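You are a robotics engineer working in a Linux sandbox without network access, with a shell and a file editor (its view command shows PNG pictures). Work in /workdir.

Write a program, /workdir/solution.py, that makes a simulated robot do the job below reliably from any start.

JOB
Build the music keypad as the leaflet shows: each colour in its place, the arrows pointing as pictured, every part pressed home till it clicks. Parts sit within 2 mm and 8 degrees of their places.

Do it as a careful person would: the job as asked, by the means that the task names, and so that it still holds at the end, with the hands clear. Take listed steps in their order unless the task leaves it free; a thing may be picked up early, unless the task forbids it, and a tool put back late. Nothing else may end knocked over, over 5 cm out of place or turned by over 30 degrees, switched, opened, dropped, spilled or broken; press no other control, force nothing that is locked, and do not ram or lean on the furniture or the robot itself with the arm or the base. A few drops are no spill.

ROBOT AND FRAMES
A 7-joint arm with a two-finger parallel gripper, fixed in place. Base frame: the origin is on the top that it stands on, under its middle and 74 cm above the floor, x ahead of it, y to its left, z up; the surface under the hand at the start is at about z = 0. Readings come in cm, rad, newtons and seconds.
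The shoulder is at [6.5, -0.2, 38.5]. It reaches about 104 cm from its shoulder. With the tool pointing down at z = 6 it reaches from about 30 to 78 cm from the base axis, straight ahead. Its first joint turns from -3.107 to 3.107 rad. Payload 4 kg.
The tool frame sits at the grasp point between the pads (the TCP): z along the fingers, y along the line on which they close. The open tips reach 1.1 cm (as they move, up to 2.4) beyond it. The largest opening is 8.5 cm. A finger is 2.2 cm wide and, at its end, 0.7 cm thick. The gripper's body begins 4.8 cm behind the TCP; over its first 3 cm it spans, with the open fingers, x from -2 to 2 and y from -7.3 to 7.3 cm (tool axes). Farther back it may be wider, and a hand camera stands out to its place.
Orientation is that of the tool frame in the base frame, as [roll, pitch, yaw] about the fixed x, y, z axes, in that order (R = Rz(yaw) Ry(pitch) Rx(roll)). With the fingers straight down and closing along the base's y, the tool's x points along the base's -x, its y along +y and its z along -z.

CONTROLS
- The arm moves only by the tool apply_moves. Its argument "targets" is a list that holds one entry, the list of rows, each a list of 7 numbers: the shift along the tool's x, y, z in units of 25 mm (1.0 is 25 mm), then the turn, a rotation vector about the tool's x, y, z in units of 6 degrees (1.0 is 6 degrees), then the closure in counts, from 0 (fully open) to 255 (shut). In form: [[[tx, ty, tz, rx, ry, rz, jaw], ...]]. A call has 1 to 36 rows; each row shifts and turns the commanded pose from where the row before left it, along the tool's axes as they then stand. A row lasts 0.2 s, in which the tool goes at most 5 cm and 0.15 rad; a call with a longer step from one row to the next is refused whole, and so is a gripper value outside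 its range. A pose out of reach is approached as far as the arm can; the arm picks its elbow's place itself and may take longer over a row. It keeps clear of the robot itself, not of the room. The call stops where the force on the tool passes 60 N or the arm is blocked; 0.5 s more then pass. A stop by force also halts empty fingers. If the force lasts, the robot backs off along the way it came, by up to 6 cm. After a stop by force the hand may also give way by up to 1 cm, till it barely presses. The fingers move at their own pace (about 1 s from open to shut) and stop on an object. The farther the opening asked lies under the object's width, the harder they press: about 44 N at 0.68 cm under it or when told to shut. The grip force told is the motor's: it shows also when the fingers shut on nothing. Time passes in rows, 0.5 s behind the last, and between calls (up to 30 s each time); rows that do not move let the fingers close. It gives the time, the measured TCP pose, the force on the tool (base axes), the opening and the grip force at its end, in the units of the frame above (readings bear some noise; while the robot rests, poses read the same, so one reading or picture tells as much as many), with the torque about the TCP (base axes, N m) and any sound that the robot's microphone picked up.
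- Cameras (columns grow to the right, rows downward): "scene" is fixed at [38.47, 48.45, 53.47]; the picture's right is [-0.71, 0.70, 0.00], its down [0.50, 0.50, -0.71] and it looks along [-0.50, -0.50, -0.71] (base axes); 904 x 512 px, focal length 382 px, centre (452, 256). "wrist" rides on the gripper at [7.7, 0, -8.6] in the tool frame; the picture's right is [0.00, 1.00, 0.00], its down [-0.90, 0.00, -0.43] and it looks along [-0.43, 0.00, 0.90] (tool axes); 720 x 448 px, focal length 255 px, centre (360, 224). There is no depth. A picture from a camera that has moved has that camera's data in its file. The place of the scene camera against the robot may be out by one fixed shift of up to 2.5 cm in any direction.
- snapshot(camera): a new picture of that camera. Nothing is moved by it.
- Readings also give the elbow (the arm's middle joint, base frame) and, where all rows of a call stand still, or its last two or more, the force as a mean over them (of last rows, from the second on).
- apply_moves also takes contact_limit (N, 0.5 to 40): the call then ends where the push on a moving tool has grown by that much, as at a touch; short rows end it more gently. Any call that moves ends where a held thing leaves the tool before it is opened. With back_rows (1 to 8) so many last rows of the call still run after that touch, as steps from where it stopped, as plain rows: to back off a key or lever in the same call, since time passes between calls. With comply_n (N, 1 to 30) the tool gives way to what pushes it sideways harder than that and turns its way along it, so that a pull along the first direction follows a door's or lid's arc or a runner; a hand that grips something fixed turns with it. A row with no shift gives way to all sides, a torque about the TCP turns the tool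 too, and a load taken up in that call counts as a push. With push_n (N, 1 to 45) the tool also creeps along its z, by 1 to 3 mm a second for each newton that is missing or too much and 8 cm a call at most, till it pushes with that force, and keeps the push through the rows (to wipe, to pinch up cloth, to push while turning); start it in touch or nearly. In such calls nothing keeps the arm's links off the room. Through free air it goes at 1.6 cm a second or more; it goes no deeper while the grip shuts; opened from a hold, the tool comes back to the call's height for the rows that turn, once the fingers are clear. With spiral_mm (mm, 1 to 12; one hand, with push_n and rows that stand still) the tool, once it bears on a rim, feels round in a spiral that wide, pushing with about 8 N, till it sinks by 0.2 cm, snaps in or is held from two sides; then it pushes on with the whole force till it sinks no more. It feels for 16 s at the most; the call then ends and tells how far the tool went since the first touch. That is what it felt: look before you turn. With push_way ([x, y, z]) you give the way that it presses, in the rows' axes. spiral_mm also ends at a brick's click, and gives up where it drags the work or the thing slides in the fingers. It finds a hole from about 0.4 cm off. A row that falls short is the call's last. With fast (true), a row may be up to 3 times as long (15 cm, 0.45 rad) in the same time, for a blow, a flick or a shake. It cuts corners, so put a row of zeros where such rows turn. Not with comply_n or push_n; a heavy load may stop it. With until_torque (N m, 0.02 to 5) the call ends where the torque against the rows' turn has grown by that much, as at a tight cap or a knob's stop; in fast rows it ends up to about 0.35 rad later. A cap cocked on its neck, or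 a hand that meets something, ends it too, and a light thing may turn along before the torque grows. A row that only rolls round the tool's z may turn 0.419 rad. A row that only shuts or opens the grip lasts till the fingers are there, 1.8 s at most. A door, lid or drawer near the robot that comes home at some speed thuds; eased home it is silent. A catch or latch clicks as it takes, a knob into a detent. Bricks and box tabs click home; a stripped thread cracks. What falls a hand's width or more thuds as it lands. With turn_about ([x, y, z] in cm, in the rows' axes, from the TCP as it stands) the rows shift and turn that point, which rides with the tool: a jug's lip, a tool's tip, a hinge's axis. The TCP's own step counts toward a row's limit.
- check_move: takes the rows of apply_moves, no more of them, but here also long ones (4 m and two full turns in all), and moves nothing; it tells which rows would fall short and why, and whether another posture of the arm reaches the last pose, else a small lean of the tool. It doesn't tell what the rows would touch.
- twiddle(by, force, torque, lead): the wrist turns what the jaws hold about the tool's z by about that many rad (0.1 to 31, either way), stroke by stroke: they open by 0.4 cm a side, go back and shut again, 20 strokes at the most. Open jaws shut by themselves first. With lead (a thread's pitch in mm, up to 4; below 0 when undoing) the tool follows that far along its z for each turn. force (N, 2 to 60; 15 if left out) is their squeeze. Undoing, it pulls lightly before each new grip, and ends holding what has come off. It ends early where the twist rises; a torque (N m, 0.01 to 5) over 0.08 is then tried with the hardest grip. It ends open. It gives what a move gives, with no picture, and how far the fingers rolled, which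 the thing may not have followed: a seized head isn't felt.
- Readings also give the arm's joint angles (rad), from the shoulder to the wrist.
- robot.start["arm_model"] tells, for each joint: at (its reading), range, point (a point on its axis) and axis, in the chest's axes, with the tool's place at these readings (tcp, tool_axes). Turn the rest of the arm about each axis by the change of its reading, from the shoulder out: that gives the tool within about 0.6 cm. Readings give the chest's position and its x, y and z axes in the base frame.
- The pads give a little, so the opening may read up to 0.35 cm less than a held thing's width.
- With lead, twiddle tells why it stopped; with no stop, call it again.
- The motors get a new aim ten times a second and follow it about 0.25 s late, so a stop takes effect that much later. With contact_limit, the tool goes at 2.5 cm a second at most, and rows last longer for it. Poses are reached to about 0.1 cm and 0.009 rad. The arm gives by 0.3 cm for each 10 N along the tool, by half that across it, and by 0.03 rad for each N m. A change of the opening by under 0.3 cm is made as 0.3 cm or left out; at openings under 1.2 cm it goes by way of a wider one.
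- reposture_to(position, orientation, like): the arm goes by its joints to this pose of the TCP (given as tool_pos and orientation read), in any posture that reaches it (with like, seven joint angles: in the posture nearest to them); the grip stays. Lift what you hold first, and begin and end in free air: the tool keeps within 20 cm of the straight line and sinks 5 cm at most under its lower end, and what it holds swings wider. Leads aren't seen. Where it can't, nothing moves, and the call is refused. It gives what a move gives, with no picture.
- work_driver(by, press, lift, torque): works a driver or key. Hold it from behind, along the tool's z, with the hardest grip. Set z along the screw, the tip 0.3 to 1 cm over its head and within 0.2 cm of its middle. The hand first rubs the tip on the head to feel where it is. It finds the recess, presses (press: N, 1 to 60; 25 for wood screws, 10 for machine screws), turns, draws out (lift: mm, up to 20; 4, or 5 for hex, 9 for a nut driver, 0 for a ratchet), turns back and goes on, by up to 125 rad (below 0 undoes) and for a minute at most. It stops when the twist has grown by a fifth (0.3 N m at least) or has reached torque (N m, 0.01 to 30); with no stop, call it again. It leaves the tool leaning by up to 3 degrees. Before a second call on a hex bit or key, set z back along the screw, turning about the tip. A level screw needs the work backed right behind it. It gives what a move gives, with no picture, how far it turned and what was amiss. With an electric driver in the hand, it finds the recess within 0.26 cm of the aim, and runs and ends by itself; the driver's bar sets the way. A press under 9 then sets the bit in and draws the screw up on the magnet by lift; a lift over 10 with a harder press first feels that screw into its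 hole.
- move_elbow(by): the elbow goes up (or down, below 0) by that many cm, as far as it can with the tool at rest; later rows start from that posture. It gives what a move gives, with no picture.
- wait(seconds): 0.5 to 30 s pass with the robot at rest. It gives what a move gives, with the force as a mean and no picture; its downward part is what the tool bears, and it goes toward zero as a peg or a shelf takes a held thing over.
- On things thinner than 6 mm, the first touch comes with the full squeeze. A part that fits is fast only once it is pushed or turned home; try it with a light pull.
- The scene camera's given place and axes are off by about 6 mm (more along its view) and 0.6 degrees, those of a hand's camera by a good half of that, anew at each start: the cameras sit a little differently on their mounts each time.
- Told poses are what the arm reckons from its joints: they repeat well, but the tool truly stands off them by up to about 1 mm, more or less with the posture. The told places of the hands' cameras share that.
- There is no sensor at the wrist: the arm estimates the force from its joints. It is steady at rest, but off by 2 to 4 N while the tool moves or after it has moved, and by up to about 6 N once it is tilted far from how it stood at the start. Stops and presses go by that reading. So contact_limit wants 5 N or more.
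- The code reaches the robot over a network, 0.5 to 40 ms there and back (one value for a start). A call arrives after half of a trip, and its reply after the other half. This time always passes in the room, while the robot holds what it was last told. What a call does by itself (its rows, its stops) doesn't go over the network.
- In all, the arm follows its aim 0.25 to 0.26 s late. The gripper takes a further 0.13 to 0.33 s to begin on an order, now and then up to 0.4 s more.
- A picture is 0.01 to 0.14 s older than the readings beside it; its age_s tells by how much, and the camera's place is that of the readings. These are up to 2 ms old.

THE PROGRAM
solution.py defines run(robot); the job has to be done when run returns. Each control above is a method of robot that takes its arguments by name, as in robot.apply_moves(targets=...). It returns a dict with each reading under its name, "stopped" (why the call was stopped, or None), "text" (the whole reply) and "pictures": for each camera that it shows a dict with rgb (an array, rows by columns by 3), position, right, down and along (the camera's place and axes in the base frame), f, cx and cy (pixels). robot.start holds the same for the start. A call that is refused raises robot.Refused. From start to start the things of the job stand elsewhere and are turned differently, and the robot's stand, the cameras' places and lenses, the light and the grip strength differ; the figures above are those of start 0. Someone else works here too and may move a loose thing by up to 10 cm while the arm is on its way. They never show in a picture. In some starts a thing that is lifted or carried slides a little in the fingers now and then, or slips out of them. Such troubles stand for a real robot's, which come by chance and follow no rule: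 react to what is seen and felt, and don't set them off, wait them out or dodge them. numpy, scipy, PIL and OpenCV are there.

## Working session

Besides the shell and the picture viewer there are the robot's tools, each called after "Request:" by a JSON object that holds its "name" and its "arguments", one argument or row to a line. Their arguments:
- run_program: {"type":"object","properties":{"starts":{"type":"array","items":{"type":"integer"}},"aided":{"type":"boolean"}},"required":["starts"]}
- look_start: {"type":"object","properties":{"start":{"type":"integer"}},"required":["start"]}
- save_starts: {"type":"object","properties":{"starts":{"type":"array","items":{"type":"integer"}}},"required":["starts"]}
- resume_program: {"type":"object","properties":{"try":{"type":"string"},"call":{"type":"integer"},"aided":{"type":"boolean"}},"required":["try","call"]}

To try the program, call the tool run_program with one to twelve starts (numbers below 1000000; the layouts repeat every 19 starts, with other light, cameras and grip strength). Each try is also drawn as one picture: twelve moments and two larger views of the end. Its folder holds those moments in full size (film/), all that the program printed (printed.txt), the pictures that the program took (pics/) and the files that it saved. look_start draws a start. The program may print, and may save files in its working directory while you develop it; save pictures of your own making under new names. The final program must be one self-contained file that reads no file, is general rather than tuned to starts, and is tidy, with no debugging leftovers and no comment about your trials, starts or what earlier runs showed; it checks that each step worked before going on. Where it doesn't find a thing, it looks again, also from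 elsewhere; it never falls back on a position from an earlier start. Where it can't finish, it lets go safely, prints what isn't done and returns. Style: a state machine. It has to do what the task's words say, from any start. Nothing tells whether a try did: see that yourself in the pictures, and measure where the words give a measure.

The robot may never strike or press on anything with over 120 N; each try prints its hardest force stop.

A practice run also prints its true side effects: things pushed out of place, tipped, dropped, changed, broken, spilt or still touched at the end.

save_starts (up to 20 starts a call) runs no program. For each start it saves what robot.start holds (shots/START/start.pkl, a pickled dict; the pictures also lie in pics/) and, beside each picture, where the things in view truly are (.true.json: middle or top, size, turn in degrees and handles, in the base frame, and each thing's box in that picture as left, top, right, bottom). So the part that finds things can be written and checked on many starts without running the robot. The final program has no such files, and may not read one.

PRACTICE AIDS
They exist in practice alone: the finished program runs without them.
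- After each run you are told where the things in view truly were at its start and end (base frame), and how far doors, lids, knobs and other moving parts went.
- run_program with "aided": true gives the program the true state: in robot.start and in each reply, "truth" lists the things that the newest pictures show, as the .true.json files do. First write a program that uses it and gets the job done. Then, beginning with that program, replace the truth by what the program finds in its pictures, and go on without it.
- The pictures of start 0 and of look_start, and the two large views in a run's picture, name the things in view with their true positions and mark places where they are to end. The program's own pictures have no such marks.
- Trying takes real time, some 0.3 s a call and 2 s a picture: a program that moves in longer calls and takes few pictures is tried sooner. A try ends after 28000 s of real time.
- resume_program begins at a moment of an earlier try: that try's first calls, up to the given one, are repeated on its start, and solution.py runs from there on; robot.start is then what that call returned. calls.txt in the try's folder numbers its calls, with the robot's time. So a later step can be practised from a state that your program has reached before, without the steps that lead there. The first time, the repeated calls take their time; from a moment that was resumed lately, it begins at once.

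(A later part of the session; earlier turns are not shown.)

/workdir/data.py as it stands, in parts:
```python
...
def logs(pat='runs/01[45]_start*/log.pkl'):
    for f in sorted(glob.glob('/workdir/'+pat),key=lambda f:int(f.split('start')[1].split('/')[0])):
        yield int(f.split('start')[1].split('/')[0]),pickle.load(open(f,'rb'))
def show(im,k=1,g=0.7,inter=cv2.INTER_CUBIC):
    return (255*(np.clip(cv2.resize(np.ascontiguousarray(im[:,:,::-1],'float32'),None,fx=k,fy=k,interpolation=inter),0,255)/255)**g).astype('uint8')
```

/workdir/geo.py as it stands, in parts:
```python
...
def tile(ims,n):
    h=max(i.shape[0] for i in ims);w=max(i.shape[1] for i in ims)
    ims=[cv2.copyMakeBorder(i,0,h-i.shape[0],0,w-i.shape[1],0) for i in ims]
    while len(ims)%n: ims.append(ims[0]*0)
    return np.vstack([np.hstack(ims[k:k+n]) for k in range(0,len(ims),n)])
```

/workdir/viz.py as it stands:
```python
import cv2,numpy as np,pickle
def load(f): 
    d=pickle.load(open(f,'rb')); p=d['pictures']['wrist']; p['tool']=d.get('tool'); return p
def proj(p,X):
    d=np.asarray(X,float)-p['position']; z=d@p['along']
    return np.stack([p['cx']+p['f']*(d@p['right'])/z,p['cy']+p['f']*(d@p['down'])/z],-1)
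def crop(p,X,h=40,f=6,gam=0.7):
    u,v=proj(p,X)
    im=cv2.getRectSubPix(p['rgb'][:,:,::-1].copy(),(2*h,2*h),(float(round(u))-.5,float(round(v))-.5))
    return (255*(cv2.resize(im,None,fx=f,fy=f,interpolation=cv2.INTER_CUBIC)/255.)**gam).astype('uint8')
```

View /workdir/v/a.png

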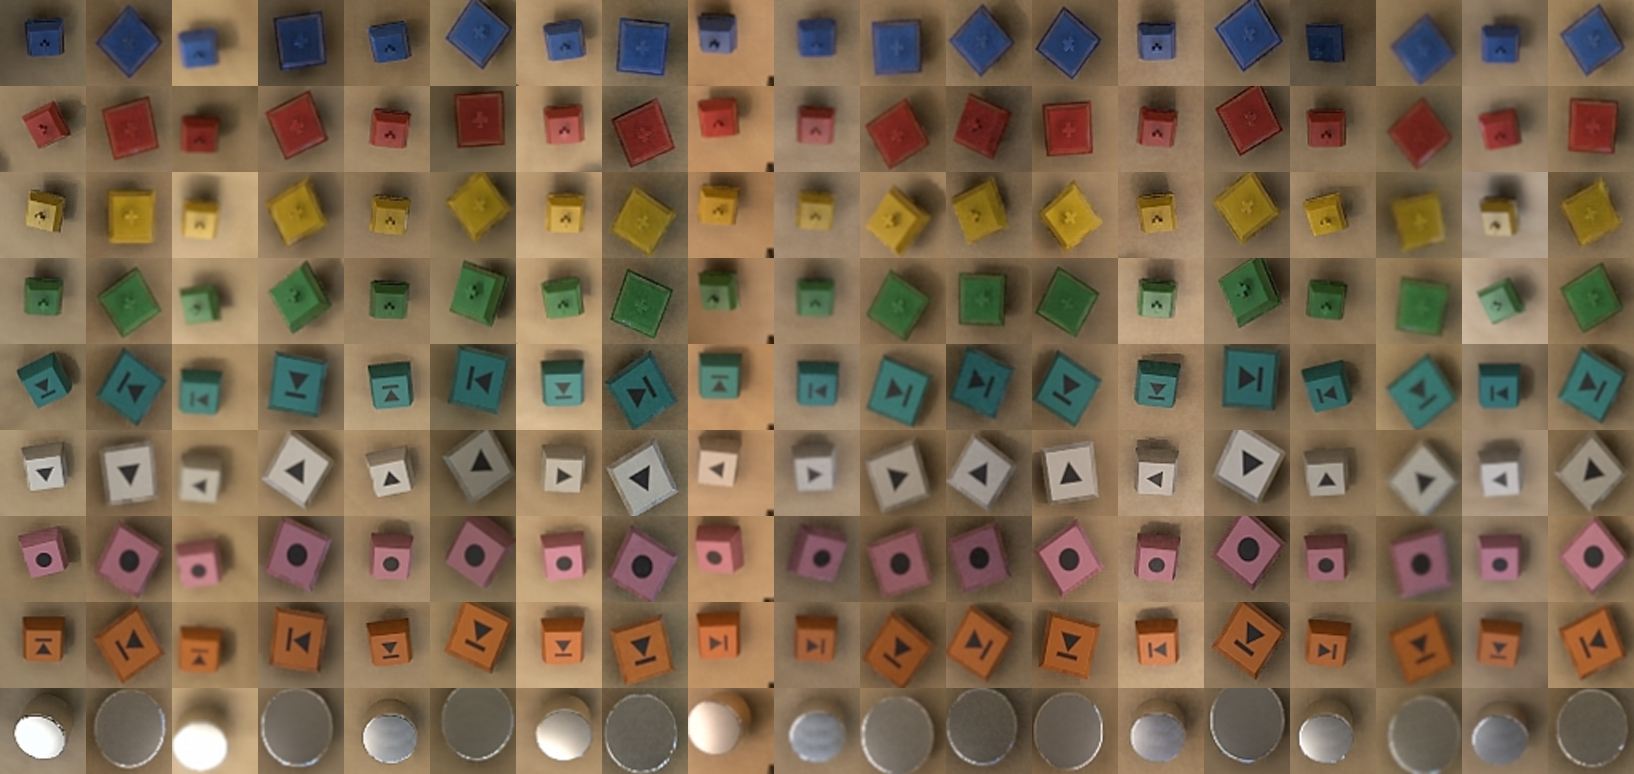

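```bash
cd /workdir; ls; ls src runs; cat src/a_frames.py src/b_room.py
```

```text
cal7.npy
cal7b.npy
col.py
data.py
e1.py
e2.py
e3.py
g1.py
g2.py
g3.py
g4.py
geo.py
lay.py
lib0.py
lst.py
m1.py
m2.py
mont.py
pics
runs
shots
solution.py
src
start0
t1.py
v
viz.py
runs:
002_start1
003_start7
004_start7
005_start7
006_start7
007_start7
008_start7
011_start4
011_start5
012_start4
013_start4
014_start0
014_start1
014_start2
014_start3
014_start4
014_start5
014_start6
014_start7
014_start8
014_start9
015_start10
015_start11
015_start12
015_start13
015_start14
015_start15
015_start16
015_start17
015_start18
015_start28

src:
a_frames.py
b_room.py
c_view.py
dev_collect.py
dev_t.py
"""Builds the music keypad: four switches, four caps and the knob, in the leaflet's order.

The program is a state machine (class Job).  It surveys the table with the wrist camera,
calibrates that camera on the case, and then finds, grips, fits, presses and checks one part
after the other.  Lengths are in cm, angles in rad, and poses are 4 x 4 matrices.
"""
import itertools
from dataclasses import dataclass, field

import cv2
import numpy as np
from scipy import ndimage
from scipy.optimize import least_squares
from scipy.spatial.transform import Rotation


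class Trouble(Exception):
    """A step did not work."""


# ------------------------------------------------------------------------------------ frames

def shift(x=0.0, y=0.0, z=0.0):
    pose = np.eye(4)
    pose[:3, 3] = x, y, z
    return pose


def turn(x=0.0, y=0.0, z=0.0):
    """The turn by a rotation vector."""
    pose = np.eye(4)
    pose[:3, :3] = cv2.Rodrigues(np.array([x, y, z], float))[0]
    return pose


def inverse(pose):
    return np.linalg.inv(pose)


def apply(pose, points):
    return np.asarray(points, float) @ pose[:3, :3].T + pose[:3, 3]


def place(pose):
    return pose[:3, 3]


def rotvec(pose):
    return Rotation.from_matrix(pose[:3, :3]).as_rotvec()


def heading(pose):
    return np.arctan2(pose[1, 0], pose[0, 0])


def norm(vectors):
    return np.linalg.norm(vectors, axis=-1)


def wrap(angle):
    return (angle + np.pi) % (2 * np.pi) - np.pi


def apart(one, other):
    """The distance and the angle between two poses."""
    return norm(place(one) - place(other)), norm(rotvec(inverse(one) @ other))


def line(start, goal, step):
    """Poses on the straight way from start (left out) to goal, one for each row of a move."""
    way, spin = place(goal) - place(start), rotvec(inverse(start) @ goal)
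    count = int(max(1, np.ceil(norm(way) / step), np.ceil(norm(spin) / ROW_TURN)))
    return [shift(*way * t) @ start @ turn(*spin * t) for t in np.arange(1, count + 1) / count]


# ---------------------------------------------------------------------- the arm and the room

DOWN = turn(x=np.pi)
BASE_AXIS = np.array([6.0, 0.0])
SHOULDER = np.array([0.5, 38.5])        # out from the base axis, height
UPPER_ARM, FOREARM, HAND_LENGTH = 42.1, 31.4, 31.0
SPAN = (25.3, 72.9)                     # usable distances from the shoulder to the wrist
MAX_ROLL = 2.6                          # usable roll of the hand against the arm's plane
ROW_SHIFT, ROW_TURN = 4.5, 0.14
TRAVEL_HEIGHT = 7.5
JAW_WIDTHS = (0.0, 0.44, 1.13, 1.84, 2.53, 3.24, 4.53, 6.51, 8.51)
JAW_COUNTS = (255, 240, 220, 200, 180, 160, 120, 60, 0)
PAD_HALF = 1.1
TOLD_MOUNT = shift(7.646, -0.145, -8.511) @ turn(y=-0.4437) @ turn(z=np.pi / 2)


def tip_reach(width):
    """How far the finger tips stand beyond the TCP."""
    return np.interp(width, (0.0, 2.0, 3.0, 5.0, 8.5), (2.42, 2.42, 2.34, 2.1, 1.07))


def hand_balls(width):
    """Balls (x, y, z, radius) that fill the hand; the first 30 are the finger pads."""
    tip, half = tip_reach(width), width / 2
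    balls = [(x, side * (half + 0.35), tip - back, 0.35)
             for back in (0.35, 1.0, 1.8, 2.6, 3.4) for side in (-1, 1) for x in (-0.75, 0, 0.75)]
    joint, knuckle = (half + 2.55, tip - 5.1), (5.4 + 0.16 * width, -6.5 - 0.26 * width)
    links = [(half + 0.9, tip - 4.0), *np.linspace(joint, knuckle, 4), (4.0, -8.6)]
    balls += [(x, side * y, z, 0.75) for y, z in links for side in (-1, 1) for x in (-0.9, 0.9)]
    balls += [(0, 0, z, 4.3) for z in (-10.5, -13)]
    balls += [(0, 0, z, 4.8) for z in range(-16, -32, -3)]
    balls += [(x, y, z, 0.9) for x in (7.0, 9.6) for y in (-1, 1) for z in (-8.8, -11.3)]
    balls += [(6.3, y, -15.5, 2.0) for y in (-3, 0, 3)]
    balls += [(-5.0, y, z, 1.3) for y in (-1.1, 1.1) for z in (-9.4, -12)]
    return np.array(balls)


def to_polar(pose):
    """A tool pose as: bearing and radius of the wrist, height of the TCP, roll, lean (two)."""
    wrist = (place(pose) - HAND_LENGTH * pose[:3, 2])[:2] - BASE_AXIS
    bearing = np.arctan2(wrist[1], wrist[0])
    local = turn(z=-bearing) @ pose
    axis = np.cross((0, 0, -1), local[:3, 2])
    lean = axis / np.sinc(np.arctan2(norm(axis), -local[2, 2]) / np.pi)
    return np.array([bearing, norm(wrist), pose[2, 3], heading(turn(*-lean) @ local), *lean[:2]])


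def from_polar(polar):
    bearing, radius, height, roll, lean_x, lean_y = polar
    pose = turn(z=bearing) @ turn(lean_x, lean_y) @ turn(z=roll) @ DOWN
    wrist = BASE_AXIS + radius * np.array([np.cos(bearing), np.sin(bearing)])
    return shift(*(wrist + HAND_LENGTH * pose[:2, 2]), height) @ pose


def wrist_span(poses):
    wrist = poses[..., :3, 3] - HAND_LENGTH * poses[..., :3, 2]
    return np.hypot(norm(wrist[..., :2] - BASE_AXIS) - SHOULDER[0], wrist[..., 2] - SHOULDER[1])


def strain(pose):
    """How awkward a tool pose is for the arm; infinite where it is out of reach."""
    span, roll = wrist_span(pose), abs(to_polar(pose)[3])
    if not SPAN[0] <= span <= SPAN[1] or roll > MAX_ROLL:
        return np.inf
    return 0.1 * roll + 3 * max(0, roll - 2.1) + 0.3 * max(0, 28 - span, span - 70)


@dataclass
class Block:
    """An obstacle: a box, grown by a radius."""
    pose: np.ndarray
    half: tuple
    radius: float

    def distance(self, points):
        out = abs((points - place(self.pose)) @ self.pose[:3, :3]) - self.half
        return norm(np.maximum(out, 0)) + np.minimum(out.max(-1), 0) - self.radius


TABLE = Block(shift(z=-50), (300, 300, 50), 0.05)
STAND = [Block(shift(1, 4.5, 8), (11, 16.5, 2), 0.6),       # plate
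         Block(shift(z=3), (7, 7, 1), 3.0),                 # pedestal
         Block(shift(-5.5, 17, 70), (0, 0, 60), 4.0),       # pole
         Block(shift(6, 0, 26), (0, 0, 16), 5.5)]           # the arm's column


def clearance(blocks, poses, balls):
    """The least gap between the blocks and the hand's balls, over one or more tool poses."""
    poses = np.reshape(poses, (-1, 4, 4))
    centres = balls[:, :3] @ poses[:, :3, :3].transpose(0, 2, 1) + poses[:, None, :3, 3]
    return min((block.distance(centres) - balls[:, 3]).min() for block in blocks)


def backed_off(pose):
    """The pose drawn back along the fingers to the height at which the hand may travel."""
    return pose @ shift(z=-max(0, TRAVEL_HEIGHT - pose[2, 3]) / max(0.5, -pose[2, 2]))


def sweep(corners, step):
    """Tool poses on the way through some polar poses."""
    poses = []
    for one, other in zip(corners, corners[1:]):
        way = other - one
        lean = norm(way[4:])
        length = norm([way[0] * (max(one[1], other[1]) + 10), way[1], way[2]]) + HAND_LENGTH * lean
        count = int(np.ceil(max(length / step, (abs(way[0] + way[3]) + lean) / ROW_TURN) - 1e-6))
        poses += [from_polar(one + way * (k + 1) / count) for k in range(count)]
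    return poses


def detours(start, goal):
    """Ways from one polar pose to another, the plainest first."""
    def varied(polar, height, radius=None):
        return np.r_[polar[0], radius or polar[1], max(polar[2], height), polar[3:]]

    yield [start, goal]
    for height in (12, 18, 26, 34, 42):
        yield [start, varied(start, height), varied(goal, height), goal]
        for radius in (45, 36, 58) + (29,) * (height < 20):
            first, last = varied(start, height, radius), varied(goal, height, radius)
            yield [start, first, last, goal]
            yield [start, varied(start, height), first, last, varied(goal, height), goal]


class Arm:
    """The robot's controls, with the commanded pose and the last readings."""

    def __init__(self, robot):
        self.robot = robot
        self.jaw = 0.0
        self.heard = ''
        self.read(robot.start)
        self.reset_aim()

    def read(self, reply):
        self.reply = reply
        self.pose = shift(*reply['tool_pos'])
        self.pose[:3, :3] = Rotation.from_euler('xyz', reply['orientation']).as_matrix()
        self.width = reply['grip_width']
        self.force = np.array(reply['contact_force'])
        self.heard += ' '.join(text for text in reply['text'].splitlines() if 'heard' in text)

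    def rows(self, start, poses):
        steps = [inverse(one) @ other for one, other in zip([start, *poses], poses)]
        return [[*(place(step) / 2.5).tolist(), *(rotvec(step) / np.radians(6)).tolist(), self.jaw]
                for step in steps]

    def follow(self, poses, pressing=False, **options):
        """Moves through the poses.  Tells whether the move ran to its end."""
        for first in range(0, len(poses), 36):
            batch = poses[first:first + 36]
            self.read(self.robot.apply_moves(targets=[self.rows(self.aim, batch)], **options))
            if self.reply['stopped'] or 'out of reach' in self.reply['text']:
                self.reset_aim()
                return False
            moved = apart(self.aim, batch[-1])[0] > 0.2
            self.aim = batch[-1]
            if moved and not pressing:
                self.correct_aim()
        return True

    def reset_aim(self):
        self.aim, self.samples = self.pose, 1

    def correct_aim(self):
        """Averages out the scatter of single moves in what is known of the commanded pose."""
        self.samples = min(self.samples + 1, 5)
        error = inverse(self.aim) @ self.pose
        self.aim = self.aim @ shift(*place(error) / self.samples) @ turn(*rotvec(error) / self.samples)

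    def straight(self, goal, step=2.0, **options):
        return self.follow(line(self.aim, goal, step), **options)

    def set_jaws(self, width):
        """The opening for the next rows."""
        self.jaw = float(np.interp(width, JAW_WIDTHS, JAW_COUNTS))

    def move_jaws(self, width):
        self.set_jaws(width)
        self.follow([self.aim] * 3)

    def route(self, goal, blocks, step):
        """Poses on a free way to the goal, or None."""
        balls = hand_balls(max(self.width, np.interp(-self.jaw, np.negative(JAW_COUNTS), JAW_WIDTHS)))
        first, last = backed_off(self.aim), backed_off(goal)
        start, end = to_polar(first), to_polar(last)
        wrist_joint = self.reply['joint angles'][6]
        if abs(start[3]) > 2.4 and abs(wrist_joint) > 1.5:
            start[3] = wrist_joint + wrap(start[3] - wrist_joint)
        least = min(0, clearance(blocks, [first, last], balls) - 0.05)
        ends = wrist_span(np.array([first, last]))
        low, high = min(SPAN[0], *ends) - 0.3, max(SPAN[1], *ends) + 0.2
        for corners in detours(start, end):
            poses = np.array([first, *sweep(corners, 2.0)])
            spans = wrist_span(poses)
            if low < spans.min() and spans.max() < high and clearance(blocks, poses, balls) >= least:
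                lift = line(self.aim, first, 2.0) if first[2, 3] > self.aim[2, 3] else []
                sink = line(last, goal, 2.0) if last[2, 3] > goal[2, 3] else []
                return lift + sweep(corners, step) + sink
        return None

    def travel(self, goal, blocks, step=4.0):
        poses = self.route(goal, blocks, step)
        if poses is None:
            raise Trouble('no free way')
        if not self.follow(poses + [goal]) or apart(self.pose, goal)[0] > 0.5:
            self.reset_aim()
            raise Trouble('the arm did not get there')
        self.raise_elbow()

    def unfold(self, polar):
        """Goes to a high pose by the joints, into the plain posture with the elbow up."""
        goal = from_polar(polar)
        self.read(self.robot.reposture_to(
            position=place(goal).tolist(),
            orientation=Rotation.from_matrix(goal[:3, :3]).as_euler('xyz').tolist(),
            like=[float(polar[0]), 0.2, 0.0, 1.8, 0.0, 1.1, float(polar[3])]))
        self.reset_aim()

    def raise_elbow(self):
        """Brings an elbow that has swung out back over the arm."""
        polar = to_polar(self.pose)
        elbow = np.array(self.reply['elbow'][:2]) - BASE_AXIS
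        aside = abs(elbow @ (-np.sin(polar[0]), np.cos(polar[0])))
        if aside > 12 and abs(polar[3]) < 2.2 and self.pose[2, 3] > TRAVEL_HEIGHT - 0.5:
            self.read(self.robot.move_elbow(by=30))
```

```bash
cd /workdir; cat src/c_view.py src/dev_collect.py data.py
```

```text
# ---------------------------------------------------------------------------------- pictures

WOOD = np.array([143.0, 113.0, 77.0])   # the table's colour in white light


class View:
    """A wrist picture with the camera's pose."""

    def __init__(self, picture, mount, width):
        self.rgb = picture['rgb'].astype(np.float32)
        self.focal = picture['f']
        self.centre = np.array([picture['cx'], picture['cy']]) - 0.5
        self.told = shift(*picture['position'])
        axes = np.array([picture['right'], picture['down'], picture['along']]).T
        self.told[:3, :3] = Rotation.from_matrix(axes).as_matrix()
        self.tool = self.told @ inverse(TOLD_MOUNT)
        self.width = width
        self.set_mount(mount)

    def set_mount(self, mount):
        """Takes the correction from the camera's told pose to its true one."""
        self.camera = self.told @ mount
        self.eye = place(self.camera)

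    def project(self, points):
        local = (np.asarray(points) - self.eye) @ self.camera[:3, :3]
        return local[..., :2] / np.maximum(local[..., 2:], 1e-3) * self.focal + self.centre

    def sample(self, image, pixels):
        """The image's values at an array of pixels; zero outside it."""
        grid = np.clip(pixels, -1e4, 1e4).astype(np.float32)
        grid = grid.reshape(len(grid), -1, 2)
        values = cv2.remap(image, grid, None, cv2.INTER_LINEAR)
        return values.reshape(pixels.shape[:-1] + image.shape[2:])

    def free(self, margin):
        """1 where the picture is not filled by the hand, with a margin in pixels."""
        tip, half = tip_reach(self.width), self.width / 2
        pad = [(PAD_HALF, y, z) for y in (half, half + 0.75) for z in (tip, tip - 3.8)]
        finger = [(1.4, half + 0.8, tip - 2.0), (1.4, half + 3.2, tip - 4.6), (1.4, 7.0, -7.0),
                  (2.0, half + 0.4, tip - 3.4), (2.0, 1.0, -7.0)]
        mask = np.ones(self.rgb.shape[:2], np.uint8)
        for corners, side in itertools.product((pad, finger), (-1, 1)):
            solid = np.vstack([np.multiply(corners, (x, side, 1)) for x in (-1, 1)])
            outline = np.clip(self.project(apply(self.tool, solid)), -3000, 3000)
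            cv2.fillConvexPoly(mask, cv2.convexHull(outline.round().astype(np.int32)), 0)
        mask[int(0.87 * len(mask)):] = 0
        return cv2.erode(mask, np.ones((2 * margin + 1,) * 2, np.uint8)).astype(np.float32)


import pickle, time
def run(robot):
    arm = Arm(robot); truth = {}; log = []
    def upd(r):
        for t in (r.get('truth') or []): truth[t['name']] = t
    upd(robot.start)
    def snap(tag, **kw):
        r = robot.snapshot(camera='wrist'); upd(r)
        log.append(dict(tag=tag, pic=r['pictures']['wrist'], tool=arm.pose, aim=arm.aim, width=arm.width, truth=dict(truth), q=arm.reply['joint angles'], **kw))
        e = inverse(arm.aim) @ arm.pose
        if 0: print(tag, 'polar', to_polar(arm.pose).round(2), 'q', np.round(arm.reply['joint angles'], 2), 'err', place(e).round(3), rotvec(e).round(4), 't', arm.reply['t'])
    blocks = [TABLE] + STAND
    try:
        start = to_polar(arm.pose); side = np.sign(arm.reply['joint angles'][6])
        arm.straight(shift(z=35 - arm.pose[2, 3]) @ arm.pose, 4)
        arm.straight(shift(*(36 - start[1]) * np.array([np.cos(start[0]), np.sin(start[0]), 0])) @ arm.aim, 4)
        arm.set_jaws(0)
        arm.unfold([start[0], 36, 35, side * 1.9, 0, 0]); snap('survey')
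        for roll in (0, -1.9):
            arm.travel(from_polar([start[0], 36, 35, side * roll, 0, 0]), blocks); snap('survey')
        upd(robot.snapshot(camera='scene'))
        P = np.array([t['centre'][:2] for n, t in truth.items() if 'leaf' not in n]).mean(0); cb = np.arctan2(P[1], P[0] - 6)
        for db, roll in ((0.5, 1.6), (-0.5, -1.6)):
            arm.travel(from_polar([cb + db * (0.3 if truth.get('keypad leaflet') is None else 0.7), 36, 35, roll, 0, 0]), blocks); snap('extra')
        l = truth.get('keypad leaflet')
        if l is None:
            arm.travel(from_polar([cb, 50, 35, 2.0, 0, 0]), blocks); snap('extra'); l = truth.get('keypad leaflet')
        if l is None: print('no leaflet'); return
        L = shift(*l['centre'][:2]) @ turn(z=np.radians(l['yaw']))
        blocks += [Block(L @ shift(0, -2.9, 13.25) @ turn(x=-0.47) @ shift(y=3), (21, 3, 14.9), 1.5), Block(L @ shift(y=63), (300, 50, 300), 2.0)]
        def view(X, x=4, stand=(7, 11, 16), want=None):
            best = []
            for s in stand:
                for lean in (0, 0.3, 0.55, -0.2):
                    for h in np.arange(24) * np.pi / 12:
                        b = np.arctan2(X[1], X[0] - 6)
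                        T = shift(*X) @ turn(z=b) @ turn(y=lean) @ turn(z=h - b) @ DOWN @ shift(-x, 0, -s)
                        c = strain(T) + 3 * abs(lean) + 0.15 * s + 0.3 * abs(wrap(h - (heading(arm.pose) if want is None else want))) * (1 if want is None else 10)
                        if c < 1e9: best.append((c, len(best), T))
            for c, _, T in sorted(best):
                if clearance(blocks, T, hand_balls(3.2)) > 0: return T
        arm.set_jaws(3.2)
        c = truth['keypad case']; X = np.r_[c['centre'][:2], 1.7]; b = np.arctan2(X[1], X[0] - 6)
        for roll, x, s in ((-1.9, 7.7, 6), (-1.9, 12, 8), (0, 5, 12), (0, 9, 6), (1.9, 7.7, 6), (1.9, 4, 14)):
            arm.travel(view(X, x, (s, s + 4, s + 9), b + roll), blocks); snap('case')
        for n in sorted(truth):
            if 'key ' in n or 'knob' in n:
                t = truth[n]; X = np.r_[t['centre'][:2], 0.8]
                T = view(X, 7.7, (6, 10, 15))
                arm.travel(T, blocks); snap('part', name=n)
                hs = [np.radians(t['yaw']) + k * np.pi / 2 for k in range(4)]
                h = min(hs, key=lambda h: abs(wrap(h - heading(T))))
                arm.travel(view(X, 0.5, (6.5, 10, 15), h), blocks); snap('part', name=n)
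    finally:
        pickle.dump(log, open('log.pkl', 'wb'))
import pickle,glob,numpy as np,cv2,sys,types
from geo import tile
np.set_printoptions(suppress=True,linewidth=170,precision=3)
def build(*parts):
    m=types.ModuleType('S');sys.modules['S']=m
    exec(compile(''.join(open(f).read() for f in sorted(glob.glob('/workdir/src/[a-z]_*.py'))),'S','exec'),m.__dict__);return m
def logs(pat='runs/01[45]_start*/log.pkl'):
    for f in sorted(glob.glob('/workdir/'+pat),key=lambda f:int(f.split('start')[1].split('/')[0])):
        yield int(f.split('start')[1].split('/')[0]),pickle.load(open(f,'rb'))
def show(im,k=1,g=0.7,inter=cv2.INTER_CUBIC):
    return (255*(np.clip(cv2.resize(np.ascontiguousarray(im[:,:,::-1],'float32'),None,fx=k,fy=k,interpolation=inter),0,255)/255)**g).astype('uint8')
```

```bash
cd /workdir; cat geo.py g2.py col.py; ls runs/014_start0 runs/014_start0/pics | head -60; cat shots/0/pics/*wrist.true.json | head -60
```

```text
import numpy as np,cv2,pickle,glob
from scipy.spatial.transform import Rotation as Rot
from scipy.optimize import least_squares
from scipy.ndimage import map_coordinates,gaussian_filter1d
from viz import load
class V:
    def __init__(s,p):
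        s.im=p['rgb'].astype(np.float32);s.c=np.array(p['position']);s.R=Rot.from_matrix(np.array([p['right'],p['down'],p['along']]).T).as_matrix();s.f=p['f'];s.p=p
    def proj(s,X,m):
        R=s.R@Rot.from_rotvec(m[3:6]).as_matrix();c=s.c+s.R@m[:3]
        d=(X-c)@R; xy=d[...,:2]/d[...,2:]
        r2=(xy**2).sum(-1,keepdims=True)
        return xy*s.f*(1+m[6])*(1+m[7]*r2)+[359.5,223.5]
    def cen(s,m): return s.c+s.R@m[:3]
def seg(A,B,n,e=0.1):
    A=np.array(A,float);B=np.array(B,float);t=np.linspace(e,1-e,n)[:,None]
    return A+(B-A)*t,np.tile((B-A)/np.linalg.norm(B-A),(n,1))
def rect(cx,cy,a,b,z,n,e=0.1):
    c=[(cx-a,cy-b,z),(cx+a,cy-b,z),(cx+a,cy+b,z),(cx-a,cy+b,z)]
    return [seg(c[i],c[(i+1)%4],n,e) for i in range(4)]
def circ(cx,cy,r,z,n):
    t=np.arange(n)*2*np.pi/n
    return [(np.c_[cx+r*np.cos(t),cy+r*np.sin(t),z+0*t],np.c_[-np.sin(t),np.cos(t),0*t])]
def cat(L): return np.vstack([l[0] for l in L]),np.vstack([l[1] for l in L])
def meas(v,P,T,m,reach):
    u=v.proj(P,m);t=v.proj(P+T*0.01,m)-u;t/=np.linalg.norm(t,axis=1)[:,None];n=np.c_[-t[:,1],t[:,0]]
    s=np.arange(-reach-2,reach+2.01,0.25);w=np.array([-1,0,1.])*0.7
    q=u[:,None,None]+n[:,None,None]*s[None,:,None,None]+t[:,None,None]*w[None,None,:,None]
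    pr=np.stack([map_coordinates(v.im[...,k],[q[...,1],q[...,0]],order=1,mode='nearest') for k in range(3)],-1).mean(2)
    g=np.linalg.norm(gaussian_filter1d(pr,2.0,axis=1,order=1),axis=2)*4
    g2=g.copy();g2[:,:8]=0;g2[:,-8:]=0
    i=g2.argmax(1);a=np.arange(len(i))
    y0,y1,y2=g[a,i-1],g[a,i],g[a,i+1]
    d=s[i]+0.25*0.5*(y0-y2)/np.minimum(y0-2*y1+y2,-1e-6)
    ok=(y1>=y0)&(y1>=y2)&(y1>4)
    return u+n*np.where(ok,d,0)[:,None],n,ok*np.minimum(y1/20,1)
def place(P,x):
    R=Rot.from_rotvec([0,0,x[3]]).as_matrix();return P@R.T+x[:3]
def overlay(v,P,m,f=6,pad=12):
    u=v.proj(P,m);lo=np.maximum(np.floor(u.min(0)-pad).astype(int),0);hi=np.ceil(u.max(0)+pad).astype(int)
    im=v.im[lo[1]:hi[1],lo[0]:hi[0],::-1]
    im=(255*(np.clip(cv2.resize(im,None,fx=f,fy=f,interpolation=cv2.INTER_CUBIC),0,255)/255)**0.7).astype('uint8').copy()
    for p in (u-lo+0.5)*f-0.5: cv2.circle(im,(int(round(p[0])),int(round(p[1]))),1,(0,255,0),-1)
    return im
def tile(ims,n):
    h=max(i.shape[0] for i in ims);w=max(i.shape[1] for i in ims)
    ims=[cv2.copyMakeBorder(i,0,h-i.shape[0],0,w-i.shape[1],0) for i in ims]
    while len(ims)%n: ims.append(ims[0]*0)
    return np.vstack([np.hstack(ims[k:k+n]) for k in range(0,len(ims),n)])
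from geo import *
np.set_printoptions(suppress=True,linewidth=160)
vs=[V(load(f'runs/005_start7/case{k}.pkl')) for k in range(8)]+[V(load(f'runs/004_start7/case0.pkl'))]
names=['a','b','h','sx','sy','sr','sh','x0','pitch','hw','kx','kr','kh']
g0=np.array([6.2,2.4,1.8,5.7,1.9,0.2,0.03,-4.1,1.905,0.7,4.4,0.3,2.8])
def model(g):
    a,b,h,sx,sy,sr,sh,x0,pitch,hw,kx,kr,kh=g
    L=rect(0,0,a,b,h,14,0.05)
    for i in(-1,1):
        for j in(-1,1): L+=circ(i*sx,j*sy,sr,h+sh,10)
    for k in range(4): L+=rect(x0+k*pitch,0,hw,hw,h,4,0.2)
    L+=circ(kx,0,kr,kh,14)
    return cat(L)
x=np.r_[np.load('cal7.npy')[:12],g0]; x[6:8]=0; x[:6]=[-0.064,-0.16,-0.04,-0.0026,0.0069,-0.0038]
sig=np.r_[[.4]*3,[.007]*3,1e-5,1e-5,10,10,1e-4,1,1,1,1e-4,[1]*10]; x0=x.copy();x0[:8]=0
for reach in(3,2,2,1.5,1.5,1.5):
    P,T=model(x[12:]);Pw=place(P,x[8:12]);Tw=place(T,np.r_[0,0,0,x[11]])
    M=[meas(v,Pw,Tw,x[:8],reach) for v in vs]
    def res(x):
        Pw=place(model(x[12:])[0],x[8:12])
        return np.concatenate([((v.proj(Pw,x[:8])-q)*n).sum(1)*w for v,(q,n,w) in zip(vs,M)]+[(x-x0)/sig*0.3])
    r=least_squares(res,x,loss='cauchy',f_scale=max(0.2,reach/5),x_scale=np.minimum(sig,.1));x=r.x
    print(reach,np.median(abs(r.fun[r.fun!=0])).round(3),x[:12].round(4))
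print({k:float(v) for k,v in zip(names,x[12:].round(3))})
np.save('cal7b.npy',x)
m=x[:8]
P,T=model(x[12:])
for v in vs:
    y=x[8:12].copy()
    q,n,w=meas(v,place(P,y),place(T,np.r_[0,0,0,y[3]]),m,1.5)
    r=least_squares(lambda y:((v.proj(place(P,y),m)-q)*n).sum(1)*w,y,loss='cauchy',f_scale=0.2)
    print((r.x-y).round(3),np.median(abs(r.fun[r.fun!=0])).round(3))
Pw=place(model(x[12:])[0],x[8:12])
cv2.imwrite('v/a.png',tile([overlay(v,Pw,x[:8],4) for v in (vs[1],vs[8])],2))
# parts
def fitpart(files,model,g0,pose,names,sgs):
    vs=[V(load(f)) for f in files]
    x=np.r_[pose,g0,np.zeros(3*len(vs))];x0=x.copy();ng=len(g0)
    sig=np.r_[1,1,1e-3,1,sgs,[0.03]*(3*len(vs))]
    def pts(x,i):
        P,T,N1,N2=model(x[4:4+ng]);y=x[:4]+np.r_[x[4+ng+3*i:7+ng+3*i],0];r=np.r_[0,0,0,y[3]]
        return place(P,y),place(T,r),place(N1,r),place(N2,r)
    for reach in(3,2,2,1.5,1.5,1,1,1):
        M=[]
        for i,v in enumerate(vs):
            P,T,N1,N2=pts(x,i);d=v.cen(m)-P
            a=(d*N1).sum(1)>0;b=(d*N2).sum(1)>0
            q,n,w=meas(v,P,T,m,reach);M.append((q,n,w*np.where(a^b,1,0.3*(a&b))))
        f=lambda x:np.concatenate([((v.proj(pts(x,i)[0],m)-M[i][0])*M[i][1]).sum(1)*M[i][2] for i,v in enumerate(vs)]+[(x-x0)/sig*0.3])
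        r=least_squares(f,x,loss='cauchy',f_scale=0.3);x=r.x
    print(x[:4].round(3),{k:float(v) for k,v in zip(names,x[4:].round(3))},np.median(abs(r.fun[r.fun!=0])).round(3),x[4+ng:].round(2))
    return [overlay(v,pts(x,i)[0][M[i][2]>0],m,7,6) for i,v in enumerate(vs)]
def frustum(a0,z0,a1,z1,n=6):
    L=[];s=(a0-a1)/(z1-z0)
    for k in range(4):
        R=Rot.from_rotvec([0,0,k*np.pi/2]).as_matrix()
        for A,B,n1,n2 in(([a0,-a0,z0],[a0,a0,z0],[1,0,s],[0,0,-1]),([a1,-a1,z1],[a1,a1,z1],[1,0,s],[0,0,1]),([a0,a0,z0],[a1,a1,z1],[1,0,s],[0,1,s])):
            P,T=seg(A,B,n,0.15);L.append([P@R.T,T@R.T,np.tile(R@n1,(n,1)),np.tile(R@n2,(n,1))])
    return [np.vstack([l[i] for l in L]) for i in range(4)]
ims=fitpart([f'runs/006_start7/orange{j}_{t}.pkl' for j in(0,1) for t in(-25,0,25,45)],lambda g:frustum(g[0],g[1],g[2],g[3]),[.9,0,.72,1.05],[48.85,-16.1,0,np.radians(-75)],['a0','z0','a1','z1'],[1]*4)
def sw(g):
    return [np.vstack(k) for k in zip(frustum(g[0],g[1],g[0],g[2]),frustum(g[3],g[2],g[4],g[5]))]
ims+=fitpart([f'runs/006_start7/red{j}_{t}.pkl' for j in(0,1) for t in(-25,0,25,45)],sw,[.78,.8,.9,.7,.57,1.45],[68.45,-1.9,0,np.radians(67)],['af','zf0','zf1','ah0','ah1','zh'],[1]*6)
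cv2.imwrite('v/b.png',tile(ims,4))
import json,pickle,numpy as np,cv2
names=['blue key switch','red key switch','yellow key switch','green key switch','teal key cap','white key cap','pink key cap','orange key cap','volume knob']
D={n:[] for n in names};T={n:[] for n in names};W=[]
for i in range(57):
    s=pickle.load(open(f'shots/{i}/start.pkl','rb'))
    if i in(0,19,38,5,24,43): print(i,s['tool_pos'],s['pictures']['scene']['position'],[ (t['centre'],t['yaw']) for t in json.load(open(f'shots/{i}/pics/000_wrist.true.json'))['things']][:3])
    im=s['pictures']['wrist']['rgb']
    for t in json.load(open(f'shots/{i}/pics/000_wrist.true.json'))['things']:
        if t['name'] in D and 'box' in t:
            l,tp,r,b=t['box']
            if min(r-l,b-tp)<10 or l<10 or tp<10 or r>710 or b>255: continue
            cx,cy=(l+r)//2,(tp+b)//2
            T[t['name']].append(cv2.resize(cv2.getRectSubPix(im[:,:,::-1].copy(),(30,30),(cx,cy)),(60,60),interpolation=cv2.INTER_CUBIC))
            w=(r-l)//4;h=(b-tp)//4
            px=im[cy-h:cy+h+1,cx-w:cx+w+1].reshape(-1,3).astype(float)
            px=px[px.max(1)>=np.median(px.max(1))]
            bg=np.median(im[max(0,cy-30):cy+30,max(0,cx-30):cx+30].reshape(-1,3),0)
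            D[t['name']].append(np.r_[np.median(px,0),bg]);W.append(bg)
W=np.array(W);L=np.log(W);print('wood',np.median(W,0),'r-g',np.percentile(L[:,0]-L[:,1],[0,5,50,95,100]).round(2),'b-g',np.percentile(L[:,2]-L[:,1],[0,5,50,95,100]).round(2))
for n in names:
    d=np.array(D[n]);c=d[:,:3]/d[:,3:]*np.median(W,0)
    hsv=cv2.cvtColor((c/255)[None].astype('float32'),cv2.COLOR_RGB2HSV)[0];h=hsv[:,0]
    if np.std(h)>60: h=(h+180)%360-180
    print(n,len(d),np.median(c,0).round(),'H',np.percentile(h,[0,10,50,90,100]).round(),'S',np.percentile(hsv[:,1],[0,10,50,90,100]).round(2),'V',np.percentile(hsv[:,2],[0,10,50,90,100]).round(2))
cv2.imwrite('v/a.png',np.vstack([np.hstack((T[n]+[T[n][0]*0]*32)[:32]) for n in names]))
runs/014_start0:
calls.txt
film
film.png
log.pkl
pics
printed.txt
solution.py

runs/014_start0/pics:
000_scene.json
000_scene.png
000_wrist.json
000_wrist.png
004_wrist.json
004_wrist.png
007_wrist.json
007_wrist.png
009_wrist.json
009_wrist.png
010_scene.json
010_scene.png
013_wrist.json
013_wrist.png
016_wrist.json
016_wrist.png
018_wrist.json
018_wrist.png
020_wrist.json
020_wrist.png
023_wrist.json
023_wrist.png
025_wrist.json
025_wrist.png
028_wrist.json
028_wrist.png
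030_wrist.json
030_wrist.png
033_wrist.json
033_wrist.png
035_wrist.json
035_wrist.png
038_wrist.json
038_wrist.png
040_wrist.json
040_wrist.png
042_wrist.json
042_wrist.png
045_wrist.json
045_wrist.png
047_wrist.json
047_wrist.png
049_wrist.json
049_wrist.png
052_wrist.json
052_wrist.png
054_wrist.json
054_wrist.png
057_wrist.json
057_wrist.png
{"time_s": 0.0, "things": [{"name": "keypad case", "centre": [36.1, 1.8, 1.4], "size": [12.4, 4.8, 2.8], "yaw": -93.0, "tilt": 0, "foot_top_z": [0.0, 2.8], "box": [107, 227, 188, 255]}, {"name": "blue key switch", "centre": [8.8, 29.7, 0.9], "size": [1.6, 1.6, 1.8], "yaw": -116.0, "tilt": 0, "foot_top_z": [0.0, 1.8], "box": [270, 63, 284, 80]}, {"name": "teal key cap", "centre": [43.0, 20.4, 0.5], "size": [1.8, 1.8, 1.0], "yaw": 178.0, "tilt": 0, "foot_top_z": [0.0, 1.1]}, {"name": "red key switch", "centre": [25.1, 14.5, 0.9], "size": [1.6, 1.6, 1.8], "yaw": -75.0, "tilt": 0, "foot_top_z": [0.0, 1.8], "box": [195, 179, 208, 190]}, {"name": "white key cap", "centre": [41.3, 12.2, 0.5], "size": [1.8, 1.8, 1.0], "yaw": -37.0, "tilt": 0, "foot_top_z": [0.0, 1.1], "box": [207, 256, 220, 268]}, {"name": "yellow key switch", "centre": [26.6, 10.6, 0.9], "size": [1.6, 1.6, 1.8], "yaw": 38.0, "tilt": 0, "foot_top_z": [0.0, 1.8], "box": [174, 187, 188, 199]}, {"name": "pink key cap", "centre": [26.4, 27.6, 0.5], "size": [1.8, 1.8, 1.0], "yaw": -165.0, "tilt": 0, "foot_top_z": [0.0, 1.1], "box": [273, 183, 287, 196]}, {"name": "green key switch", "centre": [33.7, 22.0, 0.9], "size": [1.6, 1.6, 1.8], "yaw": 27.0, "tilt": 0, "foot_top_z": [0.0, 1.8], "box": [248, 224, 260, 234]}, {"name": "orange key cap", "centre": [21.1, 25.1, 0.5], "size": [1.8, 1.8, 1.0], "yaw": 149.0, "tilt": 0, "foot_top_z": [0.0, 1.1], "box": [253, 151, 268, 166]}, {"name":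 "volume knob", "centre": [12.5, 23.1, 0.8], "size": [2.2, 2.2, 1.6], "yaw": -35.0, "tilt": 0, "foot_top_z": [0.0, 1.6], "box": [226, 93, 245, 110]}, {"name": "keypad leaflet", "centre": [17.1, 49.2, 13.3], "size": [42.0, 19.3, 26.5], "yaw": -1.0, "tilt": 0, "foot_top_z": [0.0, 26.5], "box": [346, 0, 629, 383]}, {"name": "switch holder", "centre": [4.3, 18.1, 0.4], "size": [8.4, 8.4, 0.8], "yaw": 5.0, "tilt": 0, "foot_top_z": [0.0, 0.8], "box": [178, 0, 228, 71]}]}
```

View /workdir/start0/pics/000_scene.png

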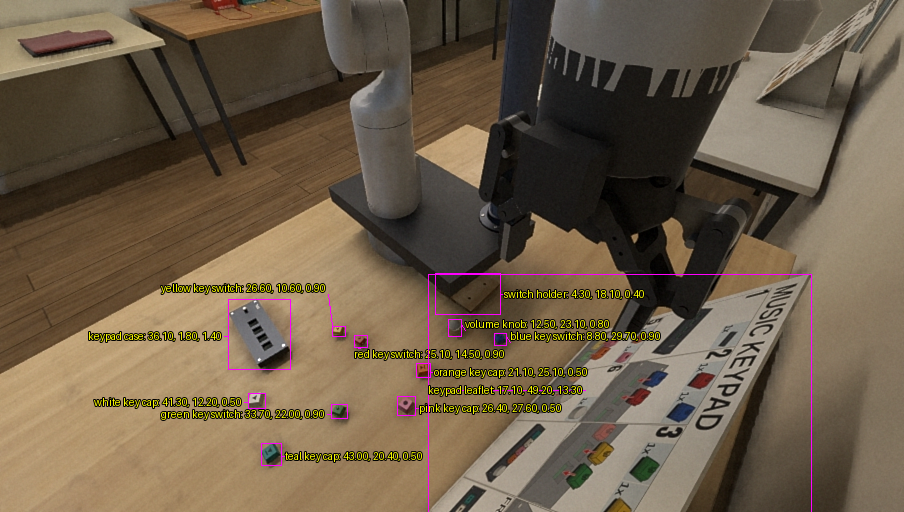

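```bash
cd /workdir; cat > t2.py <<'E'
from data import *
ims=[]
for s,L in logs():
    if s in (0,1,3,5,12): ims+=[show(e['pic']['rgb'],0.8,0.85) for e in L if e['tag']=='survey']
cv2.imwrite('v/a.png',tile(ims,3))
E
python3 t2.py
```

```text
(no output)
```

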